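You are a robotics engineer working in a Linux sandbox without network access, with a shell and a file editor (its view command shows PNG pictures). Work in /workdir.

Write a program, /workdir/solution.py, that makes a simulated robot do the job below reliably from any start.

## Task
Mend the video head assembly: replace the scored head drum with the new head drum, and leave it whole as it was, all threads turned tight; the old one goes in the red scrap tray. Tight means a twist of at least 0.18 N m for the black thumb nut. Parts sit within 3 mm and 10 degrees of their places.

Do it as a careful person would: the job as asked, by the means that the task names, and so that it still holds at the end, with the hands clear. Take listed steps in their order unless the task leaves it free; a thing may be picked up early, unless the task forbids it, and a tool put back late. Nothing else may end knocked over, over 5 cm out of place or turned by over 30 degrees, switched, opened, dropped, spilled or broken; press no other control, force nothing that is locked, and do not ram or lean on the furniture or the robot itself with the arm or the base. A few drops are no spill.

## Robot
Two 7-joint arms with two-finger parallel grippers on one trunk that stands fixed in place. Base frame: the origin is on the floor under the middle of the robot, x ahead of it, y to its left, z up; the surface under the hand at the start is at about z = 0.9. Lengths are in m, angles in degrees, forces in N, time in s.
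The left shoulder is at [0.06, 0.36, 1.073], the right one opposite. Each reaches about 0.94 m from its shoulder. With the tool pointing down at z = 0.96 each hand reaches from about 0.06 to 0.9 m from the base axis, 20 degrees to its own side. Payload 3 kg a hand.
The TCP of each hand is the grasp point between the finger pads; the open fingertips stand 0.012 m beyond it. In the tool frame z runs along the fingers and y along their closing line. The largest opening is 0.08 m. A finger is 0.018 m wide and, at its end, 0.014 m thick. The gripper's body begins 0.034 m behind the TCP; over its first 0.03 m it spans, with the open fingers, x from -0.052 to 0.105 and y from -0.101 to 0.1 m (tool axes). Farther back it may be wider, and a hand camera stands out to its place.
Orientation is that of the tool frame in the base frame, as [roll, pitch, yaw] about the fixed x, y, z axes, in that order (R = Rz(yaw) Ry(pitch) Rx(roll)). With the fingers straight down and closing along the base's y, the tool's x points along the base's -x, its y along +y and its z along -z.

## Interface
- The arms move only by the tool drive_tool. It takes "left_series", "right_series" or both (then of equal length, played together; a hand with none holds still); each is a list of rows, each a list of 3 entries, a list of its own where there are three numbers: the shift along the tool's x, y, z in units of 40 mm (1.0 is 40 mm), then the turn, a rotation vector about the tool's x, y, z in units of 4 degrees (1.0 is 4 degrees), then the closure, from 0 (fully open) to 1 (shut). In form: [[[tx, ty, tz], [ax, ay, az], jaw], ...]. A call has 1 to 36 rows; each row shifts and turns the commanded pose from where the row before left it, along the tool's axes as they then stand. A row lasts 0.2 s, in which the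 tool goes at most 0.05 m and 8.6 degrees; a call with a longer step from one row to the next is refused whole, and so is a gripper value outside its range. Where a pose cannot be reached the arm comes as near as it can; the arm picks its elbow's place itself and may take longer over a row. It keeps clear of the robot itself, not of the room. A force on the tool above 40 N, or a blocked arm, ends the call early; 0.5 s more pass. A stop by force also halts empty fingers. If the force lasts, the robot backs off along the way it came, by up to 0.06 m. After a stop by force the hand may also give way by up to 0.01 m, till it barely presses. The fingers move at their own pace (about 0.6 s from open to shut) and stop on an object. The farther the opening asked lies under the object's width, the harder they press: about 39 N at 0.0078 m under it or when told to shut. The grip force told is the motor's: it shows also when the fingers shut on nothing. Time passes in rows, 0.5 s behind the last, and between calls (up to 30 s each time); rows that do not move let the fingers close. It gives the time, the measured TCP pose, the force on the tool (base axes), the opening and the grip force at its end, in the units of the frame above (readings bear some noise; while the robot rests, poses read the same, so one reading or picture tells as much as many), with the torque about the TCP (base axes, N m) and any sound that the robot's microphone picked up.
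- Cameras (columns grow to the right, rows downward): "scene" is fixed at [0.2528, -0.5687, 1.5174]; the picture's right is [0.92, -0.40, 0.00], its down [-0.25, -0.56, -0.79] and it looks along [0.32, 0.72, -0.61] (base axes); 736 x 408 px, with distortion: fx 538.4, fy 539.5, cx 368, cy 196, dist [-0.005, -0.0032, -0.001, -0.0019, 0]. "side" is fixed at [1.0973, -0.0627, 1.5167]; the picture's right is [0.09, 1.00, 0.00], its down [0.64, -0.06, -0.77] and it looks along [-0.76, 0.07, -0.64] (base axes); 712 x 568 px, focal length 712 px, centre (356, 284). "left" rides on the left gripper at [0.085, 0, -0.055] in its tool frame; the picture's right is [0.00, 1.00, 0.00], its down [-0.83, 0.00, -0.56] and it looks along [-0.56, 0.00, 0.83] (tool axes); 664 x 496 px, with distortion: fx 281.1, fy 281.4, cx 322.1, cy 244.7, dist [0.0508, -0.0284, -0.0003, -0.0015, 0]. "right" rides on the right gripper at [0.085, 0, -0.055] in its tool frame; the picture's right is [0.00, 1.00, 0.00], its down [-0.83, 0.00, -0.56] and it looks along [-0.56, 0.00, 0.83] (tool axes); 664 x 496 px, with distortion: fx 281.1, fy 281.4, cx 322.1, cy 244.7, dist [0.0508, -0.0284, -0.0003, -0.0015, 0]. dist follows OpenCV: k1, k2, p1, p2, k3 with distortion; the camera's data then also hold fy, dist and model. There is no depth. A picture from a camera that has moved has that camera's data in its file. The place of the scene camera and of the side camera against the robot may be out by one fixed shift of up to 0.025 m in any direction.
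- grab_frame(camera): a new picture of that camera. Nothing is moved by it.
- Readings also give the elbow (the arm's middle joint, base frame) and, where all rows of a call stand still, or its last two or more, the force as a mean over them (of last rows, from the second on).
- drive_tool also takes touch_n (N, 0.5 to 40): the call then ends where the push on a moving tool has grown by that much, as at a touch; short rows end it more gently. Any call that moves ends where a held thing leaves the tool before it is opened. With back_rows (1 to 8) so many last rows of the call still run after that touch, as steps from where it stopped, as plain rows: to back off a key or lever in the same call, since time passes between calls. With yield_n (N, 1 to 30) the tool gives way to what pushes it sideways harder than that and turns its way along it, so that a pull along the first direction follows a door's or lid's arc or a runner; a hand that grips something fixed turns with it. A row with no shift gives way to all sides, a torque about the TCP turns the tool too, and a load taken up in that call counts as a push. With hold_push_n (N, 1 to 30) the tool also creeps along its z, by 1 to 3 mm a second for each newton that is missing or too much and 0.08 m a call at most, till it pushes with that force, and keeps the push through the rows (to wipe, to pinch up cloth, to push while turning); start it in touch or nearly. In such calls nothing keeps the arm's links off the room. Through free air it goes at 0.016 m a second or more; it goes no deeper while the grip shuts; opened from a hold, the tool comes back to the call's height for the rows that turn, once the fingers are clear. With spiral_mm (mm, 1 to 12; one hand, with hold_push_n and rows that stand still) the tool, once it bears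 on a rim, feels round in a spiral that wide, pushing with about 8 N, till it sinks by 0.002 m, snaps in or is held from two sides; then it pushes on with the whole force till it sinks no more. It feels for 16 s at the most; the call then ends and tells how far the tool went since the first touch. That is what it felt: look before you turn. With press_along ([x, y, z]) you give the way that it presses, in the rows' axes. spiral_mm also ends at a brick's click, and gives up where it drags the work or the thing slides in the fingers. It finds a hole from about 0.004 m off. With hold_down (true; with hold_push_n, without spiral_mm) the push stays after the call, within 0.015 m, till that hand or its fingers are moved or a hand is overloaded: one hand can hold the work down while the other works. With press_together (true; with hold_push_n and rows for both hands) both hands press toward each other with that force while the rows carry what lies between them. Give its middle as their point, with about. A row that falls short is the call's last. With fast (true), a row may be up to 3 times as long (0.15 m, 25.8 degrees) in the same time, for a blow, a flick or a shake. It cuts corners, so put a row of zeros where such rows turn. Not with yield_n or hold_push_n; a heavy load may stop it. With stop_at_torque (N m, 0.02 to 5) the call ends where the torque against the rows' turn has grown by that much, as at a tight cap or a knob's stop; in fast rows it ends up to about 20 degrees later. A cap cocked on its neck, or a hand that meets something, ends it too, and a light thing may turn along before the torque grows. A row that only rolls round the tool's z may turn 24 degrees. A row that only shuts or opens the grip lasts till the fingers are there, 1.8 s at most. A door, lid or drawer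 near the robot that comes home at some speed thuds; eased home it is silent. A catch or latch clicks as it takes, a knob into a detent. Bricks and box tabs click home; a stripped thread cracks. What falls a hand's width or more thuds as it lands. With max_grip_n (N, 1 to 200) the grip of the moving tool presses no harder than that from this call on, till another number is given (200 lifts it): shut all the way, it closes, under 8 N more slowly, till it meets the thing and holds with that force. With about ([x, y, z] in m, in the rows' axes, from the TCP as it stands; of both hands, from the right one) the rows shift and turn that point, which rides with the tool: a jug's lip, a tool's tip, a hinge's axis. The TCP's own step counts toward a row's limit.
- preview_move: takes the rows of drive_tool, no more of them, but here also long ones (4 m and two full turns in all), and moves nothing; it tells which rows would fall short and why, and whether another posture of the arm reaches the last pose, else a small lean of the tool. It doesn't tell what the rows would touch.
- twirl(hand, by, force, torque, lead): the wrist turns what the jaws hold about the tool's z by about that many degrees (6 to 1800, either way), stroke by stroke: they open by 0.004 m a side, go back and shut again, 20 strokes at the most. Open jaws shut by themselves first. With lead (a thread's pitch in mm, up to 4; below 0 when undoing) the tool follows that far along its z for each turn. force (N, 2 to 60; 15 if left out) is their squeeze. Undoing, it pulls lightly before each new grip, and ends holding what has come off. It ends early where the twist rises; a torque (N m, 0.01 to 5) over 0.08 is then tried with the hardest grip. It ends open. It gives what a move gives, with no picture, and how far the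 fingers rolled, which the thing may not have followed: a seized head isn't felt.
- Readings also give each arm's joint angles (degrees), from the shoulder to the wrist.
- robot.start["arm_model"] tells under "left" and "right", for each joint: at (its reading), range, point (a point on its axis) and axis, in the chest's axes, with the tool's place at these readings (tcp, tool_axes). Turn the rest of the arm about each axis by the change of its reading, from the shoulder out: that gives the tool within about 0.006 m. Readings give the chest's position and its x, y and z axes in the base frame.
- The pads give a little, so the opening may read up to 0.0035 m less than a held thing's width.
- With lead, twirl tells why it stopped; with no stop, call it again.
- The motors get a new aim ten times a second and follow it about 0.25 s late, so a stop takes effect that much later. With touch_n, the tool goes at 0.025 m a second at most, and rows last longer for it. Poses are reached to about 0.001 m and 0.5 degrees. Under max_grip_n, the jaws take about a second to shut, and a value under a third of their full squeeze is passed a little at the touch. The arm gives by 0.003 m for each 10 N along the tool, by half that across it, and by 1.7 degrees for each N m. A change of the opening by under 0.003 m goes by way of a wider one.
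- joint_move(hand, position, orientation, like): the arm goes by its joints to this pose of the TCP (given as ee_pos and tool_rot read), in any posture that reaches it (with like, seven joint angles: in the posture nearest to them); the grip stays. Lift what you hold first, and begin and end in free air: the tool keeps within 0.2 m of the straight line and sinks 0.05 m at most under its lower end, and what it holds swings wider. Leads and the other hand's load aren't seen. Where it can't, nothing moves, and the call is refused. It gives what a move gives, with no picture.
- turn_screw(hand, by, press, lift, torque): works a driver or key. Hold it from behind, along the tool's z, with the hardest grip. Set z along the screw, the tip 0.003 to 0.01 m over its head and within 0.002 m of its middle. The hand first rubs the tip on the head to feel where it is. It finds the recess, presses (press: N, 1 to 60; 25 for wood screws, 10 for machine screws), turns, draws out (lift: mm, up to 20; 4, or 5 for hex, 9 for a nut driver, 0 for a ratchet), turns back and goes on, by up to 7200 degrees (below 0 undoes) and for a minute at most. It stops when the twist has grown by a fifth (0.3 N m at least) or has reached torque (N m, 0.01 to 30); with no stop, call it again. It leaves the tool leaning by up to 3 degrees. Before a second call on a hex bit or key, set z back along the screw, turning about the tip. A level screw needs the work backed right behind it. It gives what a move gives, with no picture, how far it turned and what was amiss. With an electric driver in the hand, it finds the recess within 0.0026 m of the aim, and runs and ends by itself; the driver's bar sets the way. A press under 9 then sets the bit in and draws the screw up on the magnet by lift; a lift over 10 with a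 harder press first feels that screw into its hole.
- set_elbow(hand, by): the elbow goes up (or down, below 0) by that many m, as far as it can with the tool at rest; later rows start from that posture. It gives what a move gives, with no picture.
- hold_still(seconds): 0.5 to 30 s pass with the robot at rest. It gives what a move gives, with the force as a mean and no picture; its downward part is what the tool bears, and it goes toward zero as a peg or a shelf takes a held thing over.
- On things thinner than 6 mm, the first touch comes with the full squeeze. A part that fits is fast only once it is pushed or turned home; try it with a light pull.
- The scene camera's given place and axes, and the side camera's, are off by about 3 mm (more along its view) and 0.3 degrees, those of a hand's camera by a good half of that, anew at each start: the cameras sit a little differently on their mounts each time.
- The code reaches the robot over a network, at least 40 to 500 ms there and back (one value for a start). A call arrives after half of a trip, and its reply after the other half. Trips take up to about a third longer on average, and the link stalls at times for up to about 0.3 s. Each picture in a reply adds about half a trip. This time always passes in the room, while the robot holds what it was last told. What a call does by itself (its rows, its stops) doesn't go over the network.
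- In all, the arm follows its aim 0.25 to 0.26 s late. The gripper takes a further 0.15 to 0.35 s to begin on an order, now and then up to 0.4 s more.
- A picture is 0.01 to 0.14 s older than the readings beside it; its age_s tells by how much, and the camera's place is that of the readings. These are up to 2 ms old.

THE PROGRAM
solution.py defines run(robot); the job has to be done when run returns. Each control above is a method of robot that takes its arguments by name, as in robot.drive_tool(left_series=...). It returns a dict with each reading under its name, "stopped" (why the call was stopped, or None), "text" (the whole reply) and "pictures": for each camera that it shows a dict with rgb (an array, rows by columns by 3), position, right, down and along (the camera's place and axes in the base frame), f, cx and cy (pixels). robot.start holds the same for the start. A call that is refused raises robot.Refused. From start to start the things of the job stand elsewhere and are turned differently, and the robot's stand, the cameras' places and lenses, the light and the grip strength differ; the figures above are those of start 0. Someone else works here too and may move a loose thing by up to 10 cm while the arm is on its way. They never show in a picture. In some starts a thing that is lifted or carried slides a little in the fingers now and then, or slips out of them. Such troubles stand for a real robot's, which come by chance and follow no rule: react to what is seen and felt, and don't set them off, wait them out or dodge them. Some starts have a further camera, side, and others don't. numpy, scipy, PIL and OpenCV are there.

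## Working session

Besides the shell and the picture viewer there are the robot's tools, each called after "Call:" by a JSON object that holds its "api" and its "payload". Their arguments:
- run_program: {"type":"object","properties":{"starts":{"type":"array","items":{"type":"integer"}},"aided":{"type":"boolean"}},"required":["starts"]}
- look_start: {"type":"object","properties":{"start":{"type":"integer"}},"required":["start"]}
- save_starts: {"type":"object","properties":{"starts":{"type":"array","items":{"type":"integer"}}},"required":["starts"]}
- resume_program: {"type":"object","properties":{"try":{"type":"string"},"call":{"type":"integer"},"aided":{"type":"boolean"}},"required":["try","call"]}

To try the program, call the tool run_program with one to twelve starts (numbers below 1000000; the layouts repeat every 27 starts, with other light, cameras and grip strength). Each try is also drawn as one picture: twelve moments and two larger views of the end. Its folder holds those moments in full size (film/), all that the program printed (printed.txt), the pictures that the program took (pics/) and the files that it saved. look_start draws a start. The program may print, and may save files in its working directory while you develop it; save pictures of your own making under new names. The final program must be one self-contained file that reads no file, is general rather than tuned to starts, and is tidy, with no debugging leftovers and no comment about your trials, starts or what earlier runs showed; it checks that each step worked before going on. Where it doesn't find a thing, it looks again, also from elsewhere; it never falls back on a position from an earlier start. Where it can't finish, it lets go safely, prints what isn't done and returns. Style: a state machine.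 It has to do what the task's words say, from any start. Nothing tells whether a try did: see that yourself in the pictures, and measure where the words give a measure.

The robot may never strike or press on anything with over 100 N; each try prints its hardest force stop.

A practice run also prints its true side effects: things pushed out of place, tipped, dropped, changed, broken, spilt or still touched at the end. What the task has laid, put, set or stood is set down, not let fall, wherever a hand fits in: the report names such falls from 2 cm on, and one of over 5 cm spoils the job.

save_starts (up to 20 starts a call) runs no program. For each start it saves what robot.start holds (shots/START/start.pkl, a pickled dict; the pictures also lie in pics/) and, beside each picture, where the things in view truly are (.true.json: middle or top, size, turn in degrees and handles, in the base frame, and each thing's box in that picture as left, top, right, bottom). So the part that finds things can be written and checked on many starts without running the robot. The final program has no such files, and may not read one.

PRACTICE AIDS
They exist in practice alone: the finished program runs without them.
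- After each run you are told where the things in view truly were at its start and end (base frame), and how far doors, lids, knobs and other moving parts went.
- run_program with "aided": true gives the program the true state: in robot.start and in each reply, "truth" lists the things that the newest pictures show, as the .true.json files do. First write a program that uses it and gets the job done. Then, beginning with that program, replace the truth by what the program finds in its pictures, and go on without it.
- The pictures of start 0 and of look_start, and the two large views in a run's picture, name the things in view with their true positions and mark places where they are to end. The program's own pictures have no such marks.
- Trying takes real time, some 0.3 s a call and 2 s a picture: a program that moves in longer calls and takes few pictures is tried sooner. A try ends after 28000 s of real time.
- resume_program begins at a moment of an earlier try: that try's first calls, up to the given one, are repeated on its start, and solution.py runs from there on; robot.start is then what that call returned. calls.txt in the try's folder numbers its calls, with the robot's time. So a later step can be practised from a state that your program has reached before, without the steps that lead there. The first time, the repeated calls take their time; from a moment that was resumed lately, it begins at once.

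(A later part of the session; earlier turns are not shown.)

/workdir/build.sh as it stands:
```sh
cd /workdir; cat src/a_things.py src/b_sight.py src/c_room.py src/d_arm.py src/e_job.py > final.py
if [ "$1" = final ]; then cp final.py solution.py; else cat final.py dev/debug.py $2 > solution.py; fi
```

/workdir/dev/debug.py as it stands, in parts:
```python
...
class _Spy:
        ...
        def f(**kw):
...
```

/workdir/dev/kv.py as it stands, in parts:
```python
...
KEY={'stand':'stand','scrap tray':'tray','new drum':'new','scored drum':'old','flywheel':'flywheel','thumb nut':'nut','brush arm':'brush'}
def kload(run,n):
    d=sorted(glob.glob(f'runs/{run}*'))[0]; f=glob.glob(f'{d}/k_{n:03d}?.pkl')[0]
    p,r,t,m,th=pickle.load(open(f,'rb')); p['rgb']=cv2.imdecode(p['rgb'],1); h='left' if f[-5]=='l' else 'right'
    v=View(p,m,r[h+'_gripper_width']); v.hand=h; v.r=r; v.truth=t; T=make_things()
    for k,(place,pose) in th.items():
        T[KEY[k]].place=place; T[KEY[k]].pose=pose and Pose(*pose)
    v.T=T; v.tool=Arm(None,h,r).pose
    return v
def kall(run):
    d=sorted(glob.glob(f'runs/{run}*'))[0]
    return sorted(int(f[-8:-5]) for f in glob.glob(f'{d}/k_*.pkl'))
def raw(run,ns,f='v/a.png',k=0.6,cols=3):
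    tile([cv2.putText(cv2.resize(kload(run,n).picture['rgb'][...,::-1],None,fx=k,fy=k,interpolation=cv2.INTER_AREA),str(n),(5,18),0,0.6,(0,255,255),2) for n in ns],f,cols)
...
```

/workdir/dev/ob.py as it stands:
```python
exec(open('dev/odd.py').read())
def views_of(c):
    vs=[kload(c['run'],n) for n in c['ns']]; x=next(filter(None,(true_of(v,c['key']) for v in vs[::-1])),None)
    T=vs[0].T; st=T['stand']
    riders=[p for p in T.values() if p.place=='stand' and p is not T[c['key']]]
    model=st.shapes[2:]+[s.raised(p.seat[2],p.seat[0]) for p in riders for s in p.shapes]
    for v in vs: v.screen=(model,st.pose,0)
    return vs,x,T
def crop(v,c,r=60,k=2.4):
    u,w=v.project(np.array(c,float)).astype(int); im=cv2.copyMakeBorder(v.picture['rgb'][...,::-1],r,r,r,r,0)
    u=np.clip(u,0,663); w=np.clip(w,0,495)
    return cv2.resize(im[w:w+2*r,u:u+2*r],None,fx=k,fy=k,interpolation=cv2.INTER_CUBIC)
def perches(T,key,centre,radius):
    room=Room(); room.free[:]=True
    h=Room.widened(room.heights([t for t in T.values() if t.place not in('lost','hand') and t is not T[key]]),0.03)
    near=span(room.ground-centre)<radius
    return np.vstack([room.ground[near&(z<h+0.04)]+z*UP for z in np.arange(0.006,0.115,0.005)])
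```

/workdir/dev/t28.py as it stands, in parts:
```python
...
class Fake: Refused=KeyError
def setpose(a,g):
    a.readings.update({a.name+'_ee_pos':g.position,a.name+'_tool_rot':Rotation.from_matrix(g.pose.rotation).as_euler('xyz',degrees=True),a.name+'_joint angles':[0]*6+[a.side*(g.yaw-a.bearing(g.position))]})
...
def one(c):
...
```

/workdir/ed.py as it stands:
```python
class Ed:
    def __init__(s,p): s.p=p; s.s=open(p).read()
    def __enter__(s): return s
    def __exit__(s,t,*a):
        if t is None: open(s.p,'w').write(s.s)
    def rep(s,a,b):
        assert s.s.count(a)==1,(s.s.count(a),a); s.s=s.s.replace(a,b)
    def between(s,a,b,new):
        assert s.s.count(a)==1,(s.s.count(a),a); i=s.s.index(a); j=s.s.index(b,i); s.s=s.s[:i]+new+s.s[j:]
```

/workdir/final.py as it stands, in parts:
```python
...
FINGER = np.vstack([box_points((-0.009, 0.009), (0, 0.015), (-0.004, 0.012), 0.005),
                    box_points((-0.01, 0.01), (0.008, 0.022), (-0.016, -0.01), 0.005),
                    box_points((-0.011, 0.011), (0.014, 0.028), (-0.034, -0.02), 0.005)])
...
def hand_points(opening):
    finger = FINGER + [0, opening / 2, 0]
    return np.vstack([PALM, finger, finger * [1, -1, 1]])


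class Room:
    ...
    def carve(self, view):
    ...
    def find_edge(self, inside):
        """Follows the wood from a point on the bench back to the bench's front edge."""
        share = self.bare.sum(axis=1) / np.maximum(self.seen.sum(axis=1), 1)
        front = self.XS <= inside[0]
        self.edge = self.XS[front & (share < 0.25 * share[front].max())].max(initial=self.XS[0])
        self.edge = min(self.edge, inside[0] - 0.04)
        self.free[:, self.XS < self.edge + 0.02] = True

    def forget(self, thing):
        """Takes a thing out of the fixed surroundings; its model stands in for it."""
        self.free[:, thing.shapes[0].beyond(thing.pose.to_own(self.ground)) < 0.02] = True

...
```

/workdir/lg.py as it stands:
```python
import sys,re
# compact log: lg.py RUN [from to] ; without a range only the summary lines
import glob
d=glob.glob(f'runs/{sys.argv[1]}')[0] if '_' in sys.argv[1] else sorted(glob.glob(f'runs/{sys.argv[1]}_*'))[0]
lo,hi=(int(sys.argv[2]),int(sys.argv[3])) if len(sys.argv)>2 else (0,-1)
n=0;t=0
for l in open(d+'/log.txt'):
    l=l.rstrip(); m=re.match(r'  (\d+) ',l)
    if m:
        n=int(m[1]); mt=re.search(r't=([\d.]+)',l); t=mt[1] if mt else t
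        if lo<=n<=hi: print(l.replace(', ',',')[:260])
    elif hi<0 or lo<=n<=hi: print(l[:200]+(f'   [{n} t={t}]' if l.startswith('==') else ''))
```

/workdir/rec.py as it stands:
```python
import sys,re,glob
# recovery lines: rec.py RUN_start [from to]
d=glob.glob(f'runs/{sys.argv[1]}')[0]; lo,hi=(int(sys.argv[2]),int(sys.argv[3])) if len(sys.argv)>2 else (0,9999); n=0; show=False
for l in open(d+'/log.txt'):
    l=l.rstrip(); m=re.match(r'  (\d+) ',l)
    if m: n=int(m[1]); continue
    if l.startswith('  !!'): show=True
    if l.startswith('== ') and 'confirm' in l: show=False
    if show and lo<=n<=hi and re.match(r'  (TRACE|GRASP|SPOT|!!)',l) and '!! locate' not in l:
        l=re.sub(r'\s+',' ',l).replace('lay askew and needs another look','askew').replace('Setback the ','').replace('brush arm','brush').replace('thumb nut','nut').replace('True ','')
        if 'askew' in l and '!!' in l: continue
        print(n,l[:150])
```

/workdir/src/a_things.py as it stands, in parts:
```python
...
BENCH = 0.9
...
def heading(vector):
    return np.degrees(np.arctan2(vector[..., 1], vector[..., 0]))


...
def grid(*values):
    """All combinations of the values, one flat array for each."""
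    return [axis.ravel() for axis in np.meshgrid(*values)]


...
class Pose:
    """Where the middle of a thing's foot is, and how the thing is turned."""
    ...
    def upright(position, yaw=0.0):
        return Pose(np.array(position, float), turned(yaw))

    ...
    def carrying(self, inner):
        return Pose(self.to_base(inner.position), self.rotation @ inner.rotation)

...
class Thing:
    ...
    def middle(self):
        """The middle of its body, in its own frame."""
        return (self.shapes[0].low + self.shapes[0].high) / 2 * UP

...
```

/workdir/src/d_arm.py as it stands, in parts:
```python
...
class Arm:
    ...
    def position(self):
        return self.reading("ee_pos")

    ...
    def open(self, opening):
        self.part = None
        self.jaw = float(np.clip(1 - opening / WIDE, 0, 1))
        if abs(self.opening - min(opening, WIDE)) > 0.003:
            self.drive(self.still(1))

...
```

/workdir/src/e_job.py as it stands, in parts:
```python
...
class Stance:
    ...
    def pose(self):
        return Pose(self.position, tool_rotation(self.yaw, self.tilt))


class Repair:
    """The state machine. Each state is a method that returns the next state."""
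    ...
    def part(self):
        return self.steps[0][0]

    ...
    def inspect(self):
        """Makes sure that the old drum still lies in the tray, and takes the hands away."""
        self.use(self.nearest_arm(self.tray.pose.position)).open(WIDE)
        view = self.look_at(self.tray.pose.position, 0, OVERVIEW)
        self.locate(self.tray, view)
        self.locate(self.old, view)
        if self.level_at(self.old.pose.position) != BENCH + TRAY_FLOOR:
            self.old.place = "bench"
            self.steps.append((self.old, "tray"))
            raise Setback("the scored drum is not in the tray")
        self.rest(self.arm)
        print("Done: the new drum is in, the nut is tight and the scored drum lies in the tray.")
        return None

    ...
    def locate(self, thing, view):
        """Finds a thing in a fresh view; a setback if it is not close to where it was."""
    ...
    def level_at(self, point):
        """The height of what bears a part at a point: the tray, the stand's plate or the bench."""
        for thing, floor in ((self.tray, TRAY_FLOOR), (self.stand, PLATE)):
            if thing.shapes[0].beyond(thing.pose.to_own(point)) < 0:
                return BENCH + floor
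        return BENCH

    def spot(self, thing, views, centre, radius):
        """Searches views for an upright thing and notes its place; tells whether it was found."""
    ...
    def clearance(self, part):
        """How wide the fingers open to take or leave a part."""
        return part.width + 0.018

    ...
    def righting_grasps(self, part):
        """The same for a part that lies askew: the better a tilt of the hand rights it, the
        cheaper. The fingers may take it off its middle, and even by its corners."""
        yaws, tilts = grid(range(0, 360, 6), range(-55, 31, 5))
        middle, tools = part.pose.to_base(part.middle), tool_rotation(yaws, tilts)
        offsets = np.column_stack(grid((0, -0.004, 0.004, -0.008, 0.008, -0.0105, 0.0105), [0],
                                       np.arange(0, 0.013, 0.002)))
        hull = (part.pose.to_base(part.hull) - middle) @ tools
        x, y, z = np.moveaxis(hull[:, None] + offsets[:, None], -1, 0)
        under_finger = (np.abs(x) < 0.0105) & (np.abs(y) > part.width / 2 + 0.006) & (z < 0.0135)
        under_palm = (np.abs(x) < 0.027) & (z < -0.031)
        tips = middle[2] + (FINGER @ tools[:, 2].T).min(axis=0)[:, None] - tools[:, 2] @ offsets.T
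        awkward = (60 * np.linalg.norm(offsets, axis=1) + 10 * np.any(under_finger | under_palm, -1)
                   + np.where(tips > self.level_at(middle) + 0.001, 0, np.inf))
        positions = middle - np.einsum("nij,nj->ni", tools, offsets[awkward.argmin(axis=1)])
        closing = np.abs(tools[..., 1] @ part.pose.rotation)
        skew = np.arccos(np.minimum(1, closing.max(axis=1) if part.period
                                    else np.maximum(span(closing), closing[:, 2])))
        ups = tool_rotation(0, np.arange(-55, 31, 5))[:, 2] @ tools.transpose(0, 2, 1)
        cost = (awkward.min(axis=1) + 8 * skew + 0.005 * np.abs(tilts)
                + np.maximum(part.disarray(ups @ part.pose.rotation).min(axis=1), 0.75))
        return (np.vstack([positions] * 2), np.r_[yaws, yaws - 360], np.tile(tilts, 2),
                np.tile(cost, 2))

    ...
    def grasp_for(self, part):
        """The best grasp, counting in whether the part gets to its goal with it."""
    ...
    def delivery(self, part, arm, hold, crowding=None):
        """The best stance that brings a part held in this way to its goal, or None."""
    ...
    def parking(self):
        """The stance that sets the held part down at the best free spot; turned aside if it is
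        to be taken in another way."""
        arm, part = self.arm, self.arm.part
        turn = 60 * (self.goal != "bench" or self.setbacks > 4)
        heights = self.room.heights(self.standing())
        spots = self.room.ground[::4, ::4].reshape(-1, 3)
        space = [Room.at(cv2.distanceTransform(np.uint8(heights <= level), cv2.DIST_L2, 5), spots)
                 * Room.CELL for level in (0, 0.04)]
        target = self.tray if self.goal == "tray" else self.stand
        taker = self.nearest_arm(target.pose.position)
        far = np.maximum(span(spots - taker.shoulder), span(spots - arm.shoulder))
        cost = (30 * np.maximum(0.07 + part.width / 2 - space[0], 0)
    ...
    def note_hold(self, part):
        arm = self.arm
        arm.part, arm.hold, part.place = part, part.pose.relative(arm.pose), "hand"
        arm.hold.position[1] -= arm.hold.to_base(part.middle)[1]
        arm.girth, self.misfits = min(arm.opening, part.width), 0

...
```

```bash
cd /workdir && python3 - <<'E'
from ed import Ed
with Ed('src/e_job.py') as e:
    e.rep('''        yaws, tilts = grid(range(0, 360, 6), range(-55, 31, 5))
''','''        axes = part.pose.rotation.T
        level = axes[np.abs(axes[:, 2]).argmin() if part.period else 2]
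        yaws, tilts = grid(np.arange(heading(level) % 6, 360, 6), range(-55, 31, 5))
''')
    e.rep('''        under_finger = (np.abs(x) < 0.0105) & (np.abs(y) > part.width / 2 + 0.006) & (z < 0.0135)
''','''        beside = np.abs(y) - self.clearance(part) / 2
        under_finger = (np.abs(x) < 0.0105) & (beside > -0.003) & (beside < 0.018) & (z < 0.0135)
''')
E
sh build.sh; time python3 dev/t29.py
```

```text
brush x90  10: l-69/0>-0 c3.7 l90 [0 1 0] l-158/0>-0 c3.6 l89 [0 1 0] l-158/0>-0 c3.3 l90 [0 1 0] l-158/0>-0 c3.3 l90 [0 1 0] l-158/0>-0 c3.4 l89 [0 1 0] l-188/5>-56 c2.5 l30 [0 0 1]
brush x90  70: l-100/0>-0 c3.5 l89 [0 1 0] l-189/5>-55 c2.6 l30 [0 0 1]
brush x90 130: l-132/20>-49 c1.5 l19 [0 0 1]
brush x90 190: l-70/20>-49 c1.5 l21 [0 0 1]
brush x90 250: l-11/25>-49 c1.7 l18 [0 0 1]
brush x90 310: l51/15>-49 c2.1 l28 [0 0 1]
brush x-90  10: l-69/20>-49 c1.7 l21 [0 0 1]
brush x-90  70: l-9/25>-49 c1.9 l16 [0 0 1]
brush x-90 130: l51/15>-49 c1.9 l26 [0 0 1]
brush x-90 190: l21/-35>-35 c3.7 l90 [ 0 -1 0] l-75/-40>28 c2.0 l21 [0 0 1]
brush x-90 250: l-100/0>-0 c3.4 l91 [ 0 -1 0] l-189/5>-55 c2.6 l29 [0 0 1]
brush x-90 310: l-129/20>-49 c1.5 l21 [0 0 1]
brush x180  10: l-69/30>-49 c4.2 l101 [ 0 -1 0] l-59/25>-49 c1.5 l17 [0 0 1]
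brush x180  70: l-15/20>-51 c5.9 l109 [ 0 -1 0] l-38/20>-49 c1.5 l21 [0 0 1]
brush x180 130: l-130/30>-49 c4.3 l100 [0 1 0] l-119/25>-49 c1.6 l17 [0 0 1]
brush x180 190: l-70/30>-49 c4.2 l101 [0 1 0] l-62/20>-49 c1.6 l21 [0 0 1]
brush x180 250: l-9/30>-49 c4.8 l102 [0 1 0] l48/20>-49 c1.6 l21 [0 0 1]
brush x180 310: l50/-50>29 c4.3 l100 [ 0 -1 0] l-134/20>-49 c2.0 l21 [0 0 1]
brush y-90  10: l-71/25>-59 c4.6 l90 [0 1 0] l-30/20>-49 c1.6 l21 [0 0 1]
brush y-90  70: l81/-35>-34 c6.1 l90 [1 0 0] l-94/-40>33 c3.7 l19 [0 0 1]
brush y-90 130: l52/-45>29 c4.7 l90 [ 0 -1 0] l48/0>-1 c3.3 l90 [ 0 -1 0] l52/0>1 c3.3 l90 [ 0 -1 0] l53/0>-1 c3.3 l90 [ 0 -1 0] l54/0>2 c3.5 l89 [ 0 -1 0] l82/20>-49 c1.6 l20 [0 0 1]
brush y-90 190: l18/-35>33 c2.8 l21 [0 0 1]
brush y-90 250: l79/-50>28 c1.7 l12 [0 0 1]
brush y-90 310: l49/-45>29 c4.5 l90 [0 1 0] l-44/20>-49 c1.7 l20 [0 0 1]
nut x180  10: l-40/25>-51 c4.4 l104 [ 0 -1 0] l-75/20>-49 c1.1 l20 [0 0 1]
nut x180  70: l-66/25>-51 c4.4 l104 [ 1 -1 0] l-73/20>-49 c1.1 l21 [0 0 1]
nut x180 130: l-70/25>-51 c4.4 l105 [1 1 0] l-75/20>-49 c1.1 l21 [0 0 1]
nut x180 190: l-61/25>-51 c4.2 l103 [0 1 0] l-70/20>-49 c1.1 l21 [0 0 1]
nut x180 250: l-56/25>-51 c4.3 l104 [-1 1 0] l-74/25>-49 c1.1 l18 [0 0 1]
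nut x180 310: l-70/25>-51 c4.3 l104 [-1 0 0] l-74/20>-49 c1.1 l21 [0 0 1]
nut x90  10: l-68/0>-1 c3.2 l90 [0 1 0] l-68/0>-1 c3.2 l90 [0 1 0] l-68/0>-0 c3.1 l90 [0 1 0] l-67/0>2 c3.2 l90 [0 1 0] l-67/0>-1 c3.2 l90 [0 1 0] l52/10>-51 c1.7 l29 [0 0 1]
nut x90  70: l-102/0>-20 c3.6 l91 [0 1 0] l-191/5>-54 c2.0 l29 [0 0 1]
nut x90 130: l-41/0>-20 c3.5 l90 [0 1 0] l-133/20>-49 c1.4 l23 [0 0 1]
nut x90 190: l-71/20>-49 c1.2 l20 [0 0 1]
nut x90 250: l-17/25>-49 c2.8 l19 [0 0 1]
nut x90 310: l50/10>-51 c2.0 l29 [0 0 1]
new x180  10: l-29/25>-62 c4.4 l93 [-1 -1 0] l-94/20>-51 c1.0 l19 [0 0 1]
new x180  70: l-75/25>-62 c4.3 l93 [1 0 0] l-96/20>-51 c1.0 l19 [0 0 1]
new x180 130: l-78/25>-62 c4.4 l94 [1 1 0] l-101/20>-51 c0.9 l19 [0 0 1]
new x180 190: l-78/25>-62 c4.3 l93 [0 1 0] l-100/20>-51 c1.0 l19 [0 0 1]
new x180 250: l-75/25>-62 c4.4 l93 [-1 0 0] l-97/20>-51 c0.9 l19 [0 0 1]
new x180 310: l-75/25>-62 c4.4 l95 [-1 -1 0] l-95/20>-51 c1.0 l20 [0 0 1]
real	1m54.257s
user	1m0.800s
sys	0m49.046s
```

```bash
cd /workdir && python3 - <<'E'
from ed import Ed
with Ed('src/e_job.py') as e:
    e.rep('''turn = 60 * (self.goal != "bench" or self.setbacks > 4)''','''turn = 60 * (self.goal != "bench" or part.askew)''')
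    e.rep('''        tips = middle[2] + (FINGER @ tools[:, 2].T).min(axis=0)[:, None] - tools[:, 2] @ offsets.T
''','''        lowest = (hand_points(0) @ tools[:, 2].T).min(axis=0)[:, None] - tools[:, 2] @ offsets.T
''')
    e.rep("np.where(tips > self.level_at(middle) + 0.001, 0, np.inf))","np.where(middle[2] + lowest > self.level_at(middle) + 0.001, 0, np.inf))")
E
sh build.sh; time python3 dev/t29.py | awk '{n=gsub(/ c[0-9]/,"&"); print $1,$2,$3,n}' | paste - - - - - -
```

```text
brush x90 10: 2	brush x90 70: 2	brush x90 130: 1	brush x90 190: 1	brush x90 250: 1	brush x90 310: 1
brush x-90 10: 1	brush x-90 70: 1	brush x-90 130: 1	brush x-90 190: 2	brush x-90 250: 3	brush x-90 310: 1
brush x180 10: 2	brush x180 70: 2	brush x180 130: 2	brush x180 190: 2	brush x180 250: 2	brush x180 310: 2
brush y-90 10: 1	brush y-90 70: 2	brush y-90 130: 2	brush y-90 190: 1	brush y-90 250: 1	brush y-90 310: 2
nut x180 10: 2	nut x180 70: 2	nut x180 130: 2	nut x180 190: 2	nut x180 250: 2	nut x180 310: 2
nut x90 10: 2	nut x90 70: 3	nut x90 130: 1	nut x90 190: 1	nut x90 250: 1	nut x90 310: 1
new x180 10: 2	new x180 70: 2	new x180 130: 2	new x180 190: 2	new x180 250: 2	new x180 310: 2
real	1m35.246s
user	1m2.676s
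sys	0m40.944s
```

```bash
cd /workdir && cat > dev/t30.py <<'E'
# plan for a part in the state of a logged look: t30.py RUN N KEY GOAL [askew]
exec(open('dev/t28.py').read().split("def one(c)")[0])
def job_at(run,n):
    v=kload(run,n); f=Fake(); f.start=v.r; j=Repair(f)
    for k,t in v.T.items():
        o=getattr(j,k); o.place,o.pose=t.place,t.pose
    for m in kall(run):
        if m<=n and (m<25 or m>n-60 or m%3==0): j.room.carve(kload(run,m))
    for t in (j.stand,j.tray): j.room.forget(t)
    j.room.find_edge(j.stand.pose.position); j.arm=[a for a in j.arms if a.name==v.hand][0]
    return j,v
if __name__=='__main__':
    run,n,key,goal=sys.argv[1:5]; j,v=job_at(run,int(n)); p=getattr(j,key); p.place='bench'; p.askew=len(sys.argv)>5; j.steps=[(p,goal)]
    for r in range(3):
        g=j.grasp_for(p); a=j.arm=g.arm; setpose(a,g); a.readings[a.name+'_gripper_width']=p.width; j.note_hold(p)
        print(key,'askew',p.askew,a.name,g.position*1000,f'yaw={g.yaw:.0f} part yaw={p.pose.yaw:.0f} lean={p.pose.lean:.0f} tilt={g.tilt} c={g.cost:.1f}')
        if not p.askew and j.delivery(p,a,a.hold): print('delivers'); break
        s=j.parking(); q=s.pose.carrying(a.hold); a.part=None
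        print('   park',s.position*1000,f'yaw={s.yaw:.0f} tilt={s.tilt:.0f} c={s.cost:.1f} lean={q.lean:.0f}')
        if q.lean>30: break
        p.pose=Pose.upright([*q.position[:2],BENCH],q.yaw); p.askew=False; p.place='bench'
E
python3 dev/t30.py 022_start27 363 brush stand; python3 - <<'E'
exec(open('/workdir/dev/kv.py').read())
print([n for n in kall('022_start38') if 375<n<405],[n for n in kall('022_start45') if 340<n<360])
E
```

```text
brush askew True left [688.8 -56.  915.6] yaw=-177 part yaw=-99 lean=0 tilt=5 c=3.5
   park [577.1 153.7 915.6] yaw=-117 tilt=5 c=0.5 lean=0
brush askew False left [572.  144.  915.5] yaw=-39 part yaw=-39 lean=0 tilt=0 c=0.3
delivers
[377, 379, 381, 383, 393, 395, 397] [345, 348, 351, 357]
```

```bash
cd /workdir && python3 dev/t30.py 022_start38 395 nut stand askew; python3 dev/t30.py 022_start45 348 brush stand
```

```text
nut askew True left [675.3 104.5 913.8] yaw=-54 part yaw=126 lean=90 tilt=5 c=3.4
   park [619.7 143.4 915.4] yaw=-114 tilt=-20 c=0.5 lean=90
brush askew False left [618.2 127.9 915.5] yaw=-81 part yaw=99 lean=0 tilt=0 c=0.0
   park [620.  144.  915.5] yaw=-141 tilt=-0 c=0.8 lean=0
brush askew False left [620.  144.  915.5] yaw=39 part yaw=39 lean=0 tilt=0 c=0.2
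delivers
```

```bash
cd /workdir && for t in "scrap tray" "stand" "scored drum" "new drum" "flywheel" "thumb nut" "brush arm"; do echo -n "$t: "; grep -h "LOC $t" runs/02[02]*/log.txt | sed "s/.*LOC $t //; s/ .*//" | sort -n | head -8 | tr '\n' ' '; echo; done; grep -c "is not where it was" runs/02[02]*/log.txt | grep -v ":0"; grep -h "SITS" runs/02[02]*/log.txt | awk '{print $2,$3,$4,$5}' | grep False | sort | uniq -c | head -20; for s in 28 32 41 43 46; do tail -n 3 runs/022_start$s/printed.txt | tr '\n' '|' | cut -c1-200; echo; done
```

```text
scrap tray: 0.14/180 0.25/256 0.62/256 0.63/256 0.67/256 0.68/256 0.70/256 0.73/169 
stand: 0.05/596 0.06/487 0.10/812 0.11/357 0.13/851 0.14/732 0.15/863 0.16/632 
scored drum: 0.92/155 0.98/155 0.99/155 0.99/155 0.99/155 0.99/155 0.99/155 0.99/155 
new drum: 0.83/155 0.92/155 0.93/150 0.95/155 0.96/155 0.97/155 0.97/155 0.97/155 
flywheel: 0.00/78 0.20/125 0.55/125 0.58/121 0.62/125 0.63/95 0.67/125 0.68/125 
thumb nut: 0.00/20 0.00/22 0.00/42 0.00/43 0.00/43 0.00/44 0.00/45 0.00/47 
brush arm: 0.29/151 0.74/150 0.74/151 0.75/150 0.76/137 0.76/150 0.76/151 0.77/149 
runs/020_start1/log.txt:2
runs/020_start26/log.txt:16
runs/020_start4/log.txt:4
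runs/020_start7/log.txt:4
runs/020_start8/log.txt:16
runs/022_start28/log.txt:2
runs/022_start43/log.txt:4
      1 flywheel False 0.78/125 err=[0.8
      1 flywheel False 0.81/107 err=[0.2
      1 flywheel False 0.82/107 err=[-0.4
The thumb nut bears 0.29 N m.|Trying again: the brush arm is not where it was|Done: the new drum is in, the nut is tight and the scored drum lies in the tray.|

Trying again: the scored drum needs another grasp|The thumb nut bears 0.27 N m.|Done: the new drum is in, the nut is tight and the scored drum lies in the tray.|

Trying again: the new drum lay askew and needs another look|The thumb nut bears 0.28 N m.|Done: the new drum is in, the nut is tight and the scored drum lies in the tray.|

The thumb nut bears 0.31 N m.|Trying again: the brush arm has moved|Done: the new drum is in, the nut is tight and the scored drum lies in the tray.|

Trying again: the thumb nut needs another approach|The thumb nut bears 0.27 N m.|Done: the new drum is in, the nut is tight and the scored drum lies in the tray.|
```

```bash
cd /workdir && python3 lg.py 022_start27 303 326 | cut -c1-190; python3 rec.py 022_start43 | cut -c1-130 | head -40
```

```text
  303 look left
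  LOC flywheel 0.83/125 err=[0.7 0.3 0. ] yaw=131.4 lean=0.0/0
  304 t=859.5 drive left_=1 max_g=30 p=[0.5742,0.175,0.9155] r=[-179.7,-0.2,178.4] F=[-0.3,0.7,1.3] w=0.041
  305 t=860.9 drive left_=4 p=[0.5738,0.1751,0.9604] r=[180.0,-0.4,178.3] F=[0.5,-0.1,-1.2] w=0.041
== install flywheel   [305 t=860.9]
  306 t=865.1 drive left_=17 p=[0.5997,-0.0209,1.0381] r=[179.9,-0.5,59.4] F=[-0.5,-0.2,-1.7] w=0.041
  307 look left
  HOLD False flywheel believed err=[-0.  -0.5  0.6] yaw=130.4 lean=0.5/1 last 0.68/114 err=[ 0.6 -0.2 -0.1] yaw=130.5 lean=0.5/1
  LOC stand 0.81/624 err=[1.  0.4 0. ] yaw=0.1 lean=0.0/0
  GOAL left [599.5 -19.7 981.5] yaw=-121 tilt=-0 cost=0.98
  308 t=866.5 drive left_=2 p=[0.5986,-0.0208,1.0113] r=[-180.0,0.0,59.0] F=[-0.7,-0.4,-1.1] w=0.041
  309 t=867.3 drive left_=1 p=[0.5997,-0.0195,1.0104] r=[-180.0,0.0,59.0] F=[-0.3,-0.2,-1.3] w=0.041
  310 t=868.1 drive left_=1 p=[0.5996,-0.0198,1.0114] r=[179.9,-0.5,59.0] F=[-1.3,0.4,-1.5] w=0.041
  311 t=869.5 drive left_=5 touch=3 p=[0.5999,-0.0192,1.0075] r=[179.9,-0.5,59.0] F=[0.6,0.5,-1.7] w=0.0404 stopped in row 4 (left hand): the force on the tool changed by as much as was aske
  312 t=873.3 drive left_=10 hold_=5 spira=8 p=[0.5982,-0.0208,0.9915] r=[179.8,-0.7,59.0] F=[-0.1,-0.2,-0.4] w=0.0404 the left tool went since the first touch: [-0.0009,-0.001,-0.0146] | st
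  313 t=875.9 drive left_=10 hold_=6 p=[0.5982,-0.0208,0.9914] r=[179.7,-0.8,59.0] F=[-1.7,1.0,5.4] w=0.0404
  314 t=878.1 drive left_=8 p=[0.5986,-0.0213,1.0162] r=[-179.8,-0.7,59.0] F=[0.0,-0.3,-1.5] w=0.0404
  !! install: Setback the flywheel does not go down to its seat
== install flywheel   [314 t=878.1]
  315 t=879.0 drive left_=1 p=[0.5983,-0.0209,1.0378] r=[179.8,-0.6,59.0] F=[-0.1,0.5,-1.2] w=0.0404
  316 t=879.8 drive left_=1 p=[0.5991,-0.0204,1.038] r=[179.9,-0.1,59.0] F=[0.2,-0.3,-0.3] w=0.0404
  317 look left
  HOLD True flywheel believed err=[ 0.2 -0.5 -0.5] yaw=121.8 lean=7.7/6 last 0.21/125 err=[ -2.   -3.5 -13.9] yaw=115.6 lean=22.9/6
  LOC stand 0.82/622 err=[ 0.4 -1.   0. ] yaw=-0.0 lean=0.0/0
  GOAL left [598.4 -21.9 982.4] yaw=-116 tilt=-8 cost=4.41
  318 t=882.2 drive left_=2 p=[0.5975,-0.0228,1.0121] r=[179.9,-8.0,64.2] F=[0.0,0.6,-0.2] w=0.0404
  319 t=883.0 drive left_=1 p=[0.5989,-0.0214,1.0127] r=[-179.8,-7.5,64.2] F=[1.2,-0.4,-1.2] w=0.0404
  320 t=883.8 drive left_=1 p=[0.5982,-0.022,1.0121] r=[-180.0,-8.0,64.2] F=[0.6,0.3,-0.3] w=0.0404
  321 t=885.4 drive left_=5 touch=3 p=[0.5989,-0.0218,1.0067] r=[-180.0,-8.0,64.2] F=[0.0,-2.1,0.0] w=0.0404 stopped in row 5 (left hand): the force on the tool changed by as much as was ask
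  322 t=890.3 drive left_=10 hold_=5 spira=8 press=[-0.13917310096006544,1.249000902703301e-16,0.9902680687415703] p=[0.5981,-0.0216,0.9815] r=[180.0,-7.6,64.1] F=[-0.7,0.0,0.7] w=0.0404 the
  323 t=893.0 drive left_=10 hold_=6 press=[-0.13225639025712244,-1.1102230246251565e-16,0.9912155402515417] p=[0.5982,-0.0217,0.9815] r=[-179.9,-7.5,64.0] F=[-0.3,1.1,4.6] w=0.0404
  324 t=894.6 drive left_=1 p=[0.5982,-0.0216,0.9815] r=[180.0,-7.6,64.1] F=[0.0,-0.6,0.0] w=0.0534
  325 t=896.2 drive left_=5 p=[0.5974,-0.0218,1.0325] r=[180.0,-7.6,64.1] F=[0.2,1.2,0.1] w=0.0534
== confirm flywheel   [325 t=896.2]
  326 look left
  LOC stand 0.80/695 err=[ 0.7 -0.5  0. ] yaw=-0.1 lean=0.0/0
  SITS flywheel True 0.89/125 err=[ 0.9  0.7 -0.2] yaw=120.8 lean=0.0/0
== pick_up thumb nut   [326 t=896.2]
  GRASP left [521.5 -90.  915.5] yaw=-106 tilt=0 cost=0.16
43  !! park: Setback INJECTED drop of the nut
57  TRACE nut bench askew=err=[ 0.7 -0.7 -0.3] yaw=44.2 lean=180.0/180 at=[-70.4 99.6 5.1]
57  GRASP left [707.8 64.5 915.1] yaw=-24 tilt=15 cost=6.53
65  SPOT left [614.2 283.5 915.7] yaw=-24 tilt=-49 cost=0.81
79  TRACE nut bench askew=err=[ 1. -0. -0.3] yaw=75.8 lean=180.0/180 at=[-268.3 -56.2 5.1]
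79  GRASP left [596. 294. 917.1] yaw=48 tilt=25 cost=5.91
89  SPOT left [595.4 296.3 917.8] yaw=48 tilt=-51 cost=0.80
102  TRACE nut bench askew=err=[ 1.2 -0.8 -1.1] yaw=-1.5 lean=88.5/90 at=[-266.7 -63.9 12. ]
102  GRASP left [588.1 294.1 916. ] yaw=-132 tilt=-45 cost=1.50
108  SPOT left [670.4 210.6 915.8] yaw=-132 tilt=28 cost=0.61
122  TRACE nut bench askew=False err=[0.4 0. 0. ] yaw=4.8 lean=0.0/0 at=[-204.2 35.8 8.6]
122  GRASP left [590.9 19.9 981.5] yaw=37 tilt=0 cost=1.08
132  SPOT left [604. 288. 916.4] yaw=37 tilt=-0 cost=0.84
141  GRASP right [590.4 19. 965.5] yaw=117 tilt=0 cost=1.52
149  GRASP right [590.8 19.6 965.5] yaw=97 tilt=0 cost=0.58
167  GRASP right [741.1 -8.8 915.5] yaw=137 tilt=0 cost=0.02
178  !! install: Setback INJECTED drop of the new drum
193  TRACE new drum bench askew=False err=[ 0.5 -0.6 0. ] yaw=0.3 lean=0.0/0 at=[-2.3 85.2 8. ]
193  GRASP left [674.5 3.4 915.5] yaw=-190 tilt=0 cost=0.50
227  !! install: Setback INJECTED drop of the flywheel
240  TRACE flywheel bench askew=False err=[ 0.2 -0.5 0. ] yaw=26.1 lean=0.0/0 at=[-89.1 0.6 6. ]
240  GRASP left [611.2 106.5 915.5] yaw=80 tilt=-25 cost=9.33
248  !! pick_up: flywheel is not where it was
256  TRACE flywheel bench askew=False err=[ 0.5 -0.9 0. ] yaw=-46.0 lean=0.0/0 at=[-88.6 0.9 6. ]
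256  GRASP left [611.5 106.1 915.5] yaw=78 tilt=-25 cost=7.40
264  !! pick_up: flywheel is not where it was
272  TRACE flywheel bench askew=False err=[ 0.4 -0.8 0. ] yaw=134.1 lean=0.0/0 at=[-88.7 0.8 6. ]
272  GRASP left [611.4 106.2 915.5] yaw=78 tilt=-25 cost=7.38
284  SPOT left [604. 288.1 916.3] yaw=63 tilt=-25 cost=0.89
292  !! regrasp: flywheel needs another grasp
292  GRASP left [605.2 288. 915.5] yaw=17 tilt=0 cost=0.09
317  !! pick_up: left hand met something on its way down
317  GRASP left [671.6 211.8 915.5] yaw=-45 tilt=0 cost=0.05
322  !! pick_up: left hand met something on its way down
322  GRASP left [671.3 211.2 915.5] yaw=-19 tilt=0 cost=0.05
352  !! pick_up: brush has moved
352  GRASP left [637.4 182.5 915.5] yaw=-83 tilt=0 cost=0.04
```

```bash
cd /workdir && python3 lg.py 022_start43 310 330 | cut -c1-170; python3 - <<'E'
exec(open('dev/kv.py').read())
ns=[n for n in kall('022_start43') if 311<=n<=330]; print(ns); raw('022_start43',ns[:3]+[243,245,246][:0]+[n for n in kall('022_start43') if 241<=n<=248])
E
```

```text
  310 t=821.9 drive left_=5 p=[0.5905,0.0197,1.0315] r=[-179.8,-0.3,110.2] F=[0.5,0.7,-0.5] w=0.0524
== confirm flywheel   [310 t=821.9]
  311 look left
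  LOC stand 0.89/692 err=[ 0.6 -0.3  0. ] yaw=0.1 lean=0.0/0
  SITS flywheel True 0.84/125 err=[ 1.4 -0.4 -0.1] yaw=107.0 lean=0.0/0
== pick_up thumb nut   [311 t=821.9]
  GRASP left [671.4 211.  915.5] yaw=-69 tilt=0 cost=0.00
  312 t=823.6 drive left_=1 p=[0.5906,0.0197,1.0327] r=[-179.6,0.2,110.2] F=[-0.8,0.5,-0.1] w=0.0424
  313 t=827.1 drive left_=14 p=[0.6708,0.2113,0.9612] r=[179.9,-0.1,111.0] F=[0.2,-0.3,1.7] w=0.0424
  314 look left
  LOC thumb nut 1.00/68 err=[0.6 0.8 0. ] yaw=-0.5 lean=0.0/0
  315 t=828.3 drive left_=1 p=[0.672,0.2121,0.9505] r=[179.9,-0.1,110.5] F=[0.1,-0.1,0.5] w=0.0424
  316 t=830.1 drive left_=8 touch=5 p=[0.6713,0.211,0.9324] r=[179.9,-0.1,110.5] F=[0.4,1.0,-0.6] w=0.0423 stopped in row 6 (left hand): the force on the tool changed by 
  317 t=831.1 drive left_=2 p=[0.671,0.2109,0.9595] r=[-179.7,-0.3,111.0] F=[-0.6,-0.4,-0.3] w=0.0426
  !! pick_up: Setback the left hand met something on its way down
== pick_up thumb nut   [317 t=831.1]
  GRASP left [671.6 211.8 915.5] yaw=-45 tilt=0 cost=0.05
  318 t=832.9 drive left_=4 p=[0.6721,0.2112,0.9609] r=[179.9,0.0,135.3] F=[0.1,0.0,0.2] w=0.0426
  319 look left
  LOC thumb nut 0.96/68 err=[0.3 0.2 0. ] yaw=-4.8 lean=0.0/0
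  320 t=834.0 drive left_=1 p=[0.6708,0.2119,0.9513] r=[179.9,0.0,135.2] F=[-0.2,0.3,-0.5] w=0.0426
  321 t=835.9 drive left_=8 touch=5 p=[0.6715,0.2111,0.9319] r=[-179.8,0.2,135.5] F=[0.0,-0.9,0.8] w=0.0426 stopped in row 6 (left hand): the force on the tool changed by
  322 t=836.9 drive left_=2 p=[0.6704,0.2121,0.9598] r=[-179.8,0.2,135.5] F=[0.4,0.9,0.3] w=0.0426
  !! pick_up: Setback the left hand met something on its way down
== pick_up thumb nut   [322 t=836.9]
  GRASP left [671.3 211.2 915.5] yaw=-19 tilt=0 cost=0.05
  323 t=838.6 drive left_=4 p=[0.6717,0.2117,0.9615] r=[179.8,0.1,161.3] F=[1.0,0.3,0.2] w=0.0426
  324 look left
  LOC thumb nut 1.00/68 err=[-0.2  0.1  0. ] yaw=-9.3 lean=0.0/0
  325 t=840.0 drive left_=1 p=[0.671,0.2104,0.9499] r=[179.8,0.1,161.1] F=[-0.8,0.3,0.1] w=0.0426
  326 t=842.0 drive left_=7 touch=5 p=[0.671,0.2112,0.916] r=[-179.7,0.1,161.1] F=[-0.2,0.5,-0.7] w=0.0426
  327 look left
  LOC thumb nut 0.00/47 err=[ 0.8 -0.   0. ] yaw=-16.1 lean=0.0/0
  328 t=843.3 drive left_=1 p=[0.6711,0.211,0.915] r=[179.9,-0.4,161.1] F=[-0.2,0.7,0.3] w=0.0426
  329 t=844.1 drive left_=1 p=[0.672,0.2108,0.9159] r=[179.8,0.1,161.1] F=[0.1,0.7,-0.1] w=0.0426
  330 t=845.3 drive left_=1 max_g=30 p=[0.6721,0.2107,0.9158] r=[179.8,0.1,161.1] F=[0.0,-0.6,-0.2] w=0.0247
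[311, 314, 319, 324, 327]
```

View /workdir/v/a.png

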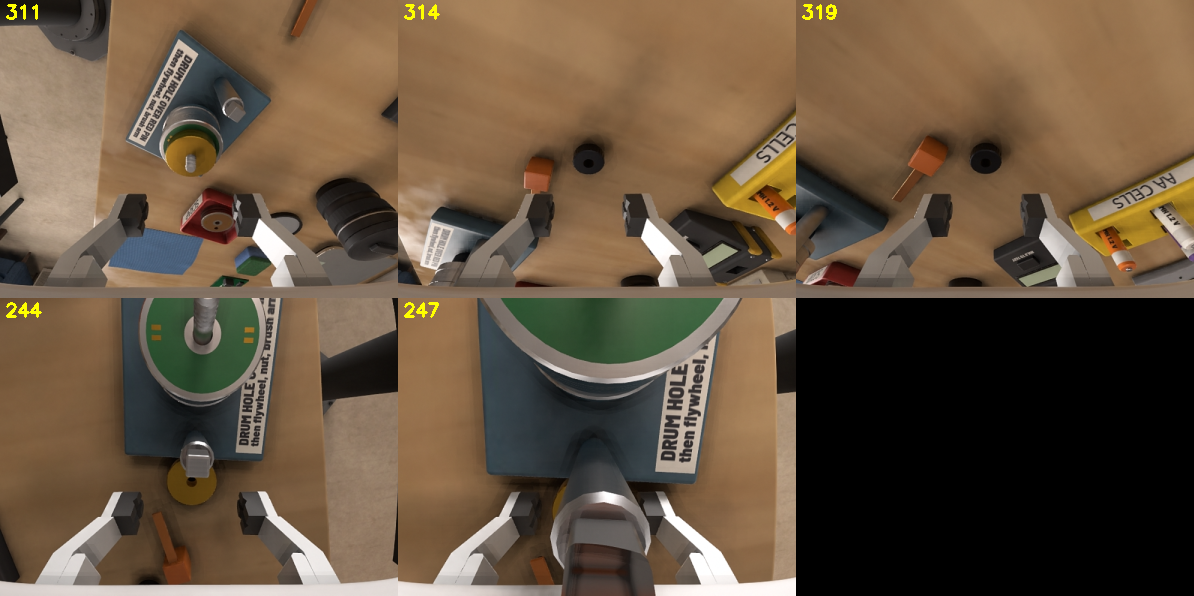

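```bash
cd /workdir && python3 - <<'E'
from ed import Ed
with Ed('src/e_job.py') as e:
    e.rep('''        self.locate(self.tray, view)
        self.locate(self.old, view)
''','''        self.spot(self.tray, [view], self.tray.pose.position, 0.15)
        self.locate(self.old, view)
''')
E
sh build.sh debug dev/x_drop2.py; python3 -c "import ast;ast.parse(open('/workdir/solution.py').read())"
```

```text
(no output)
```

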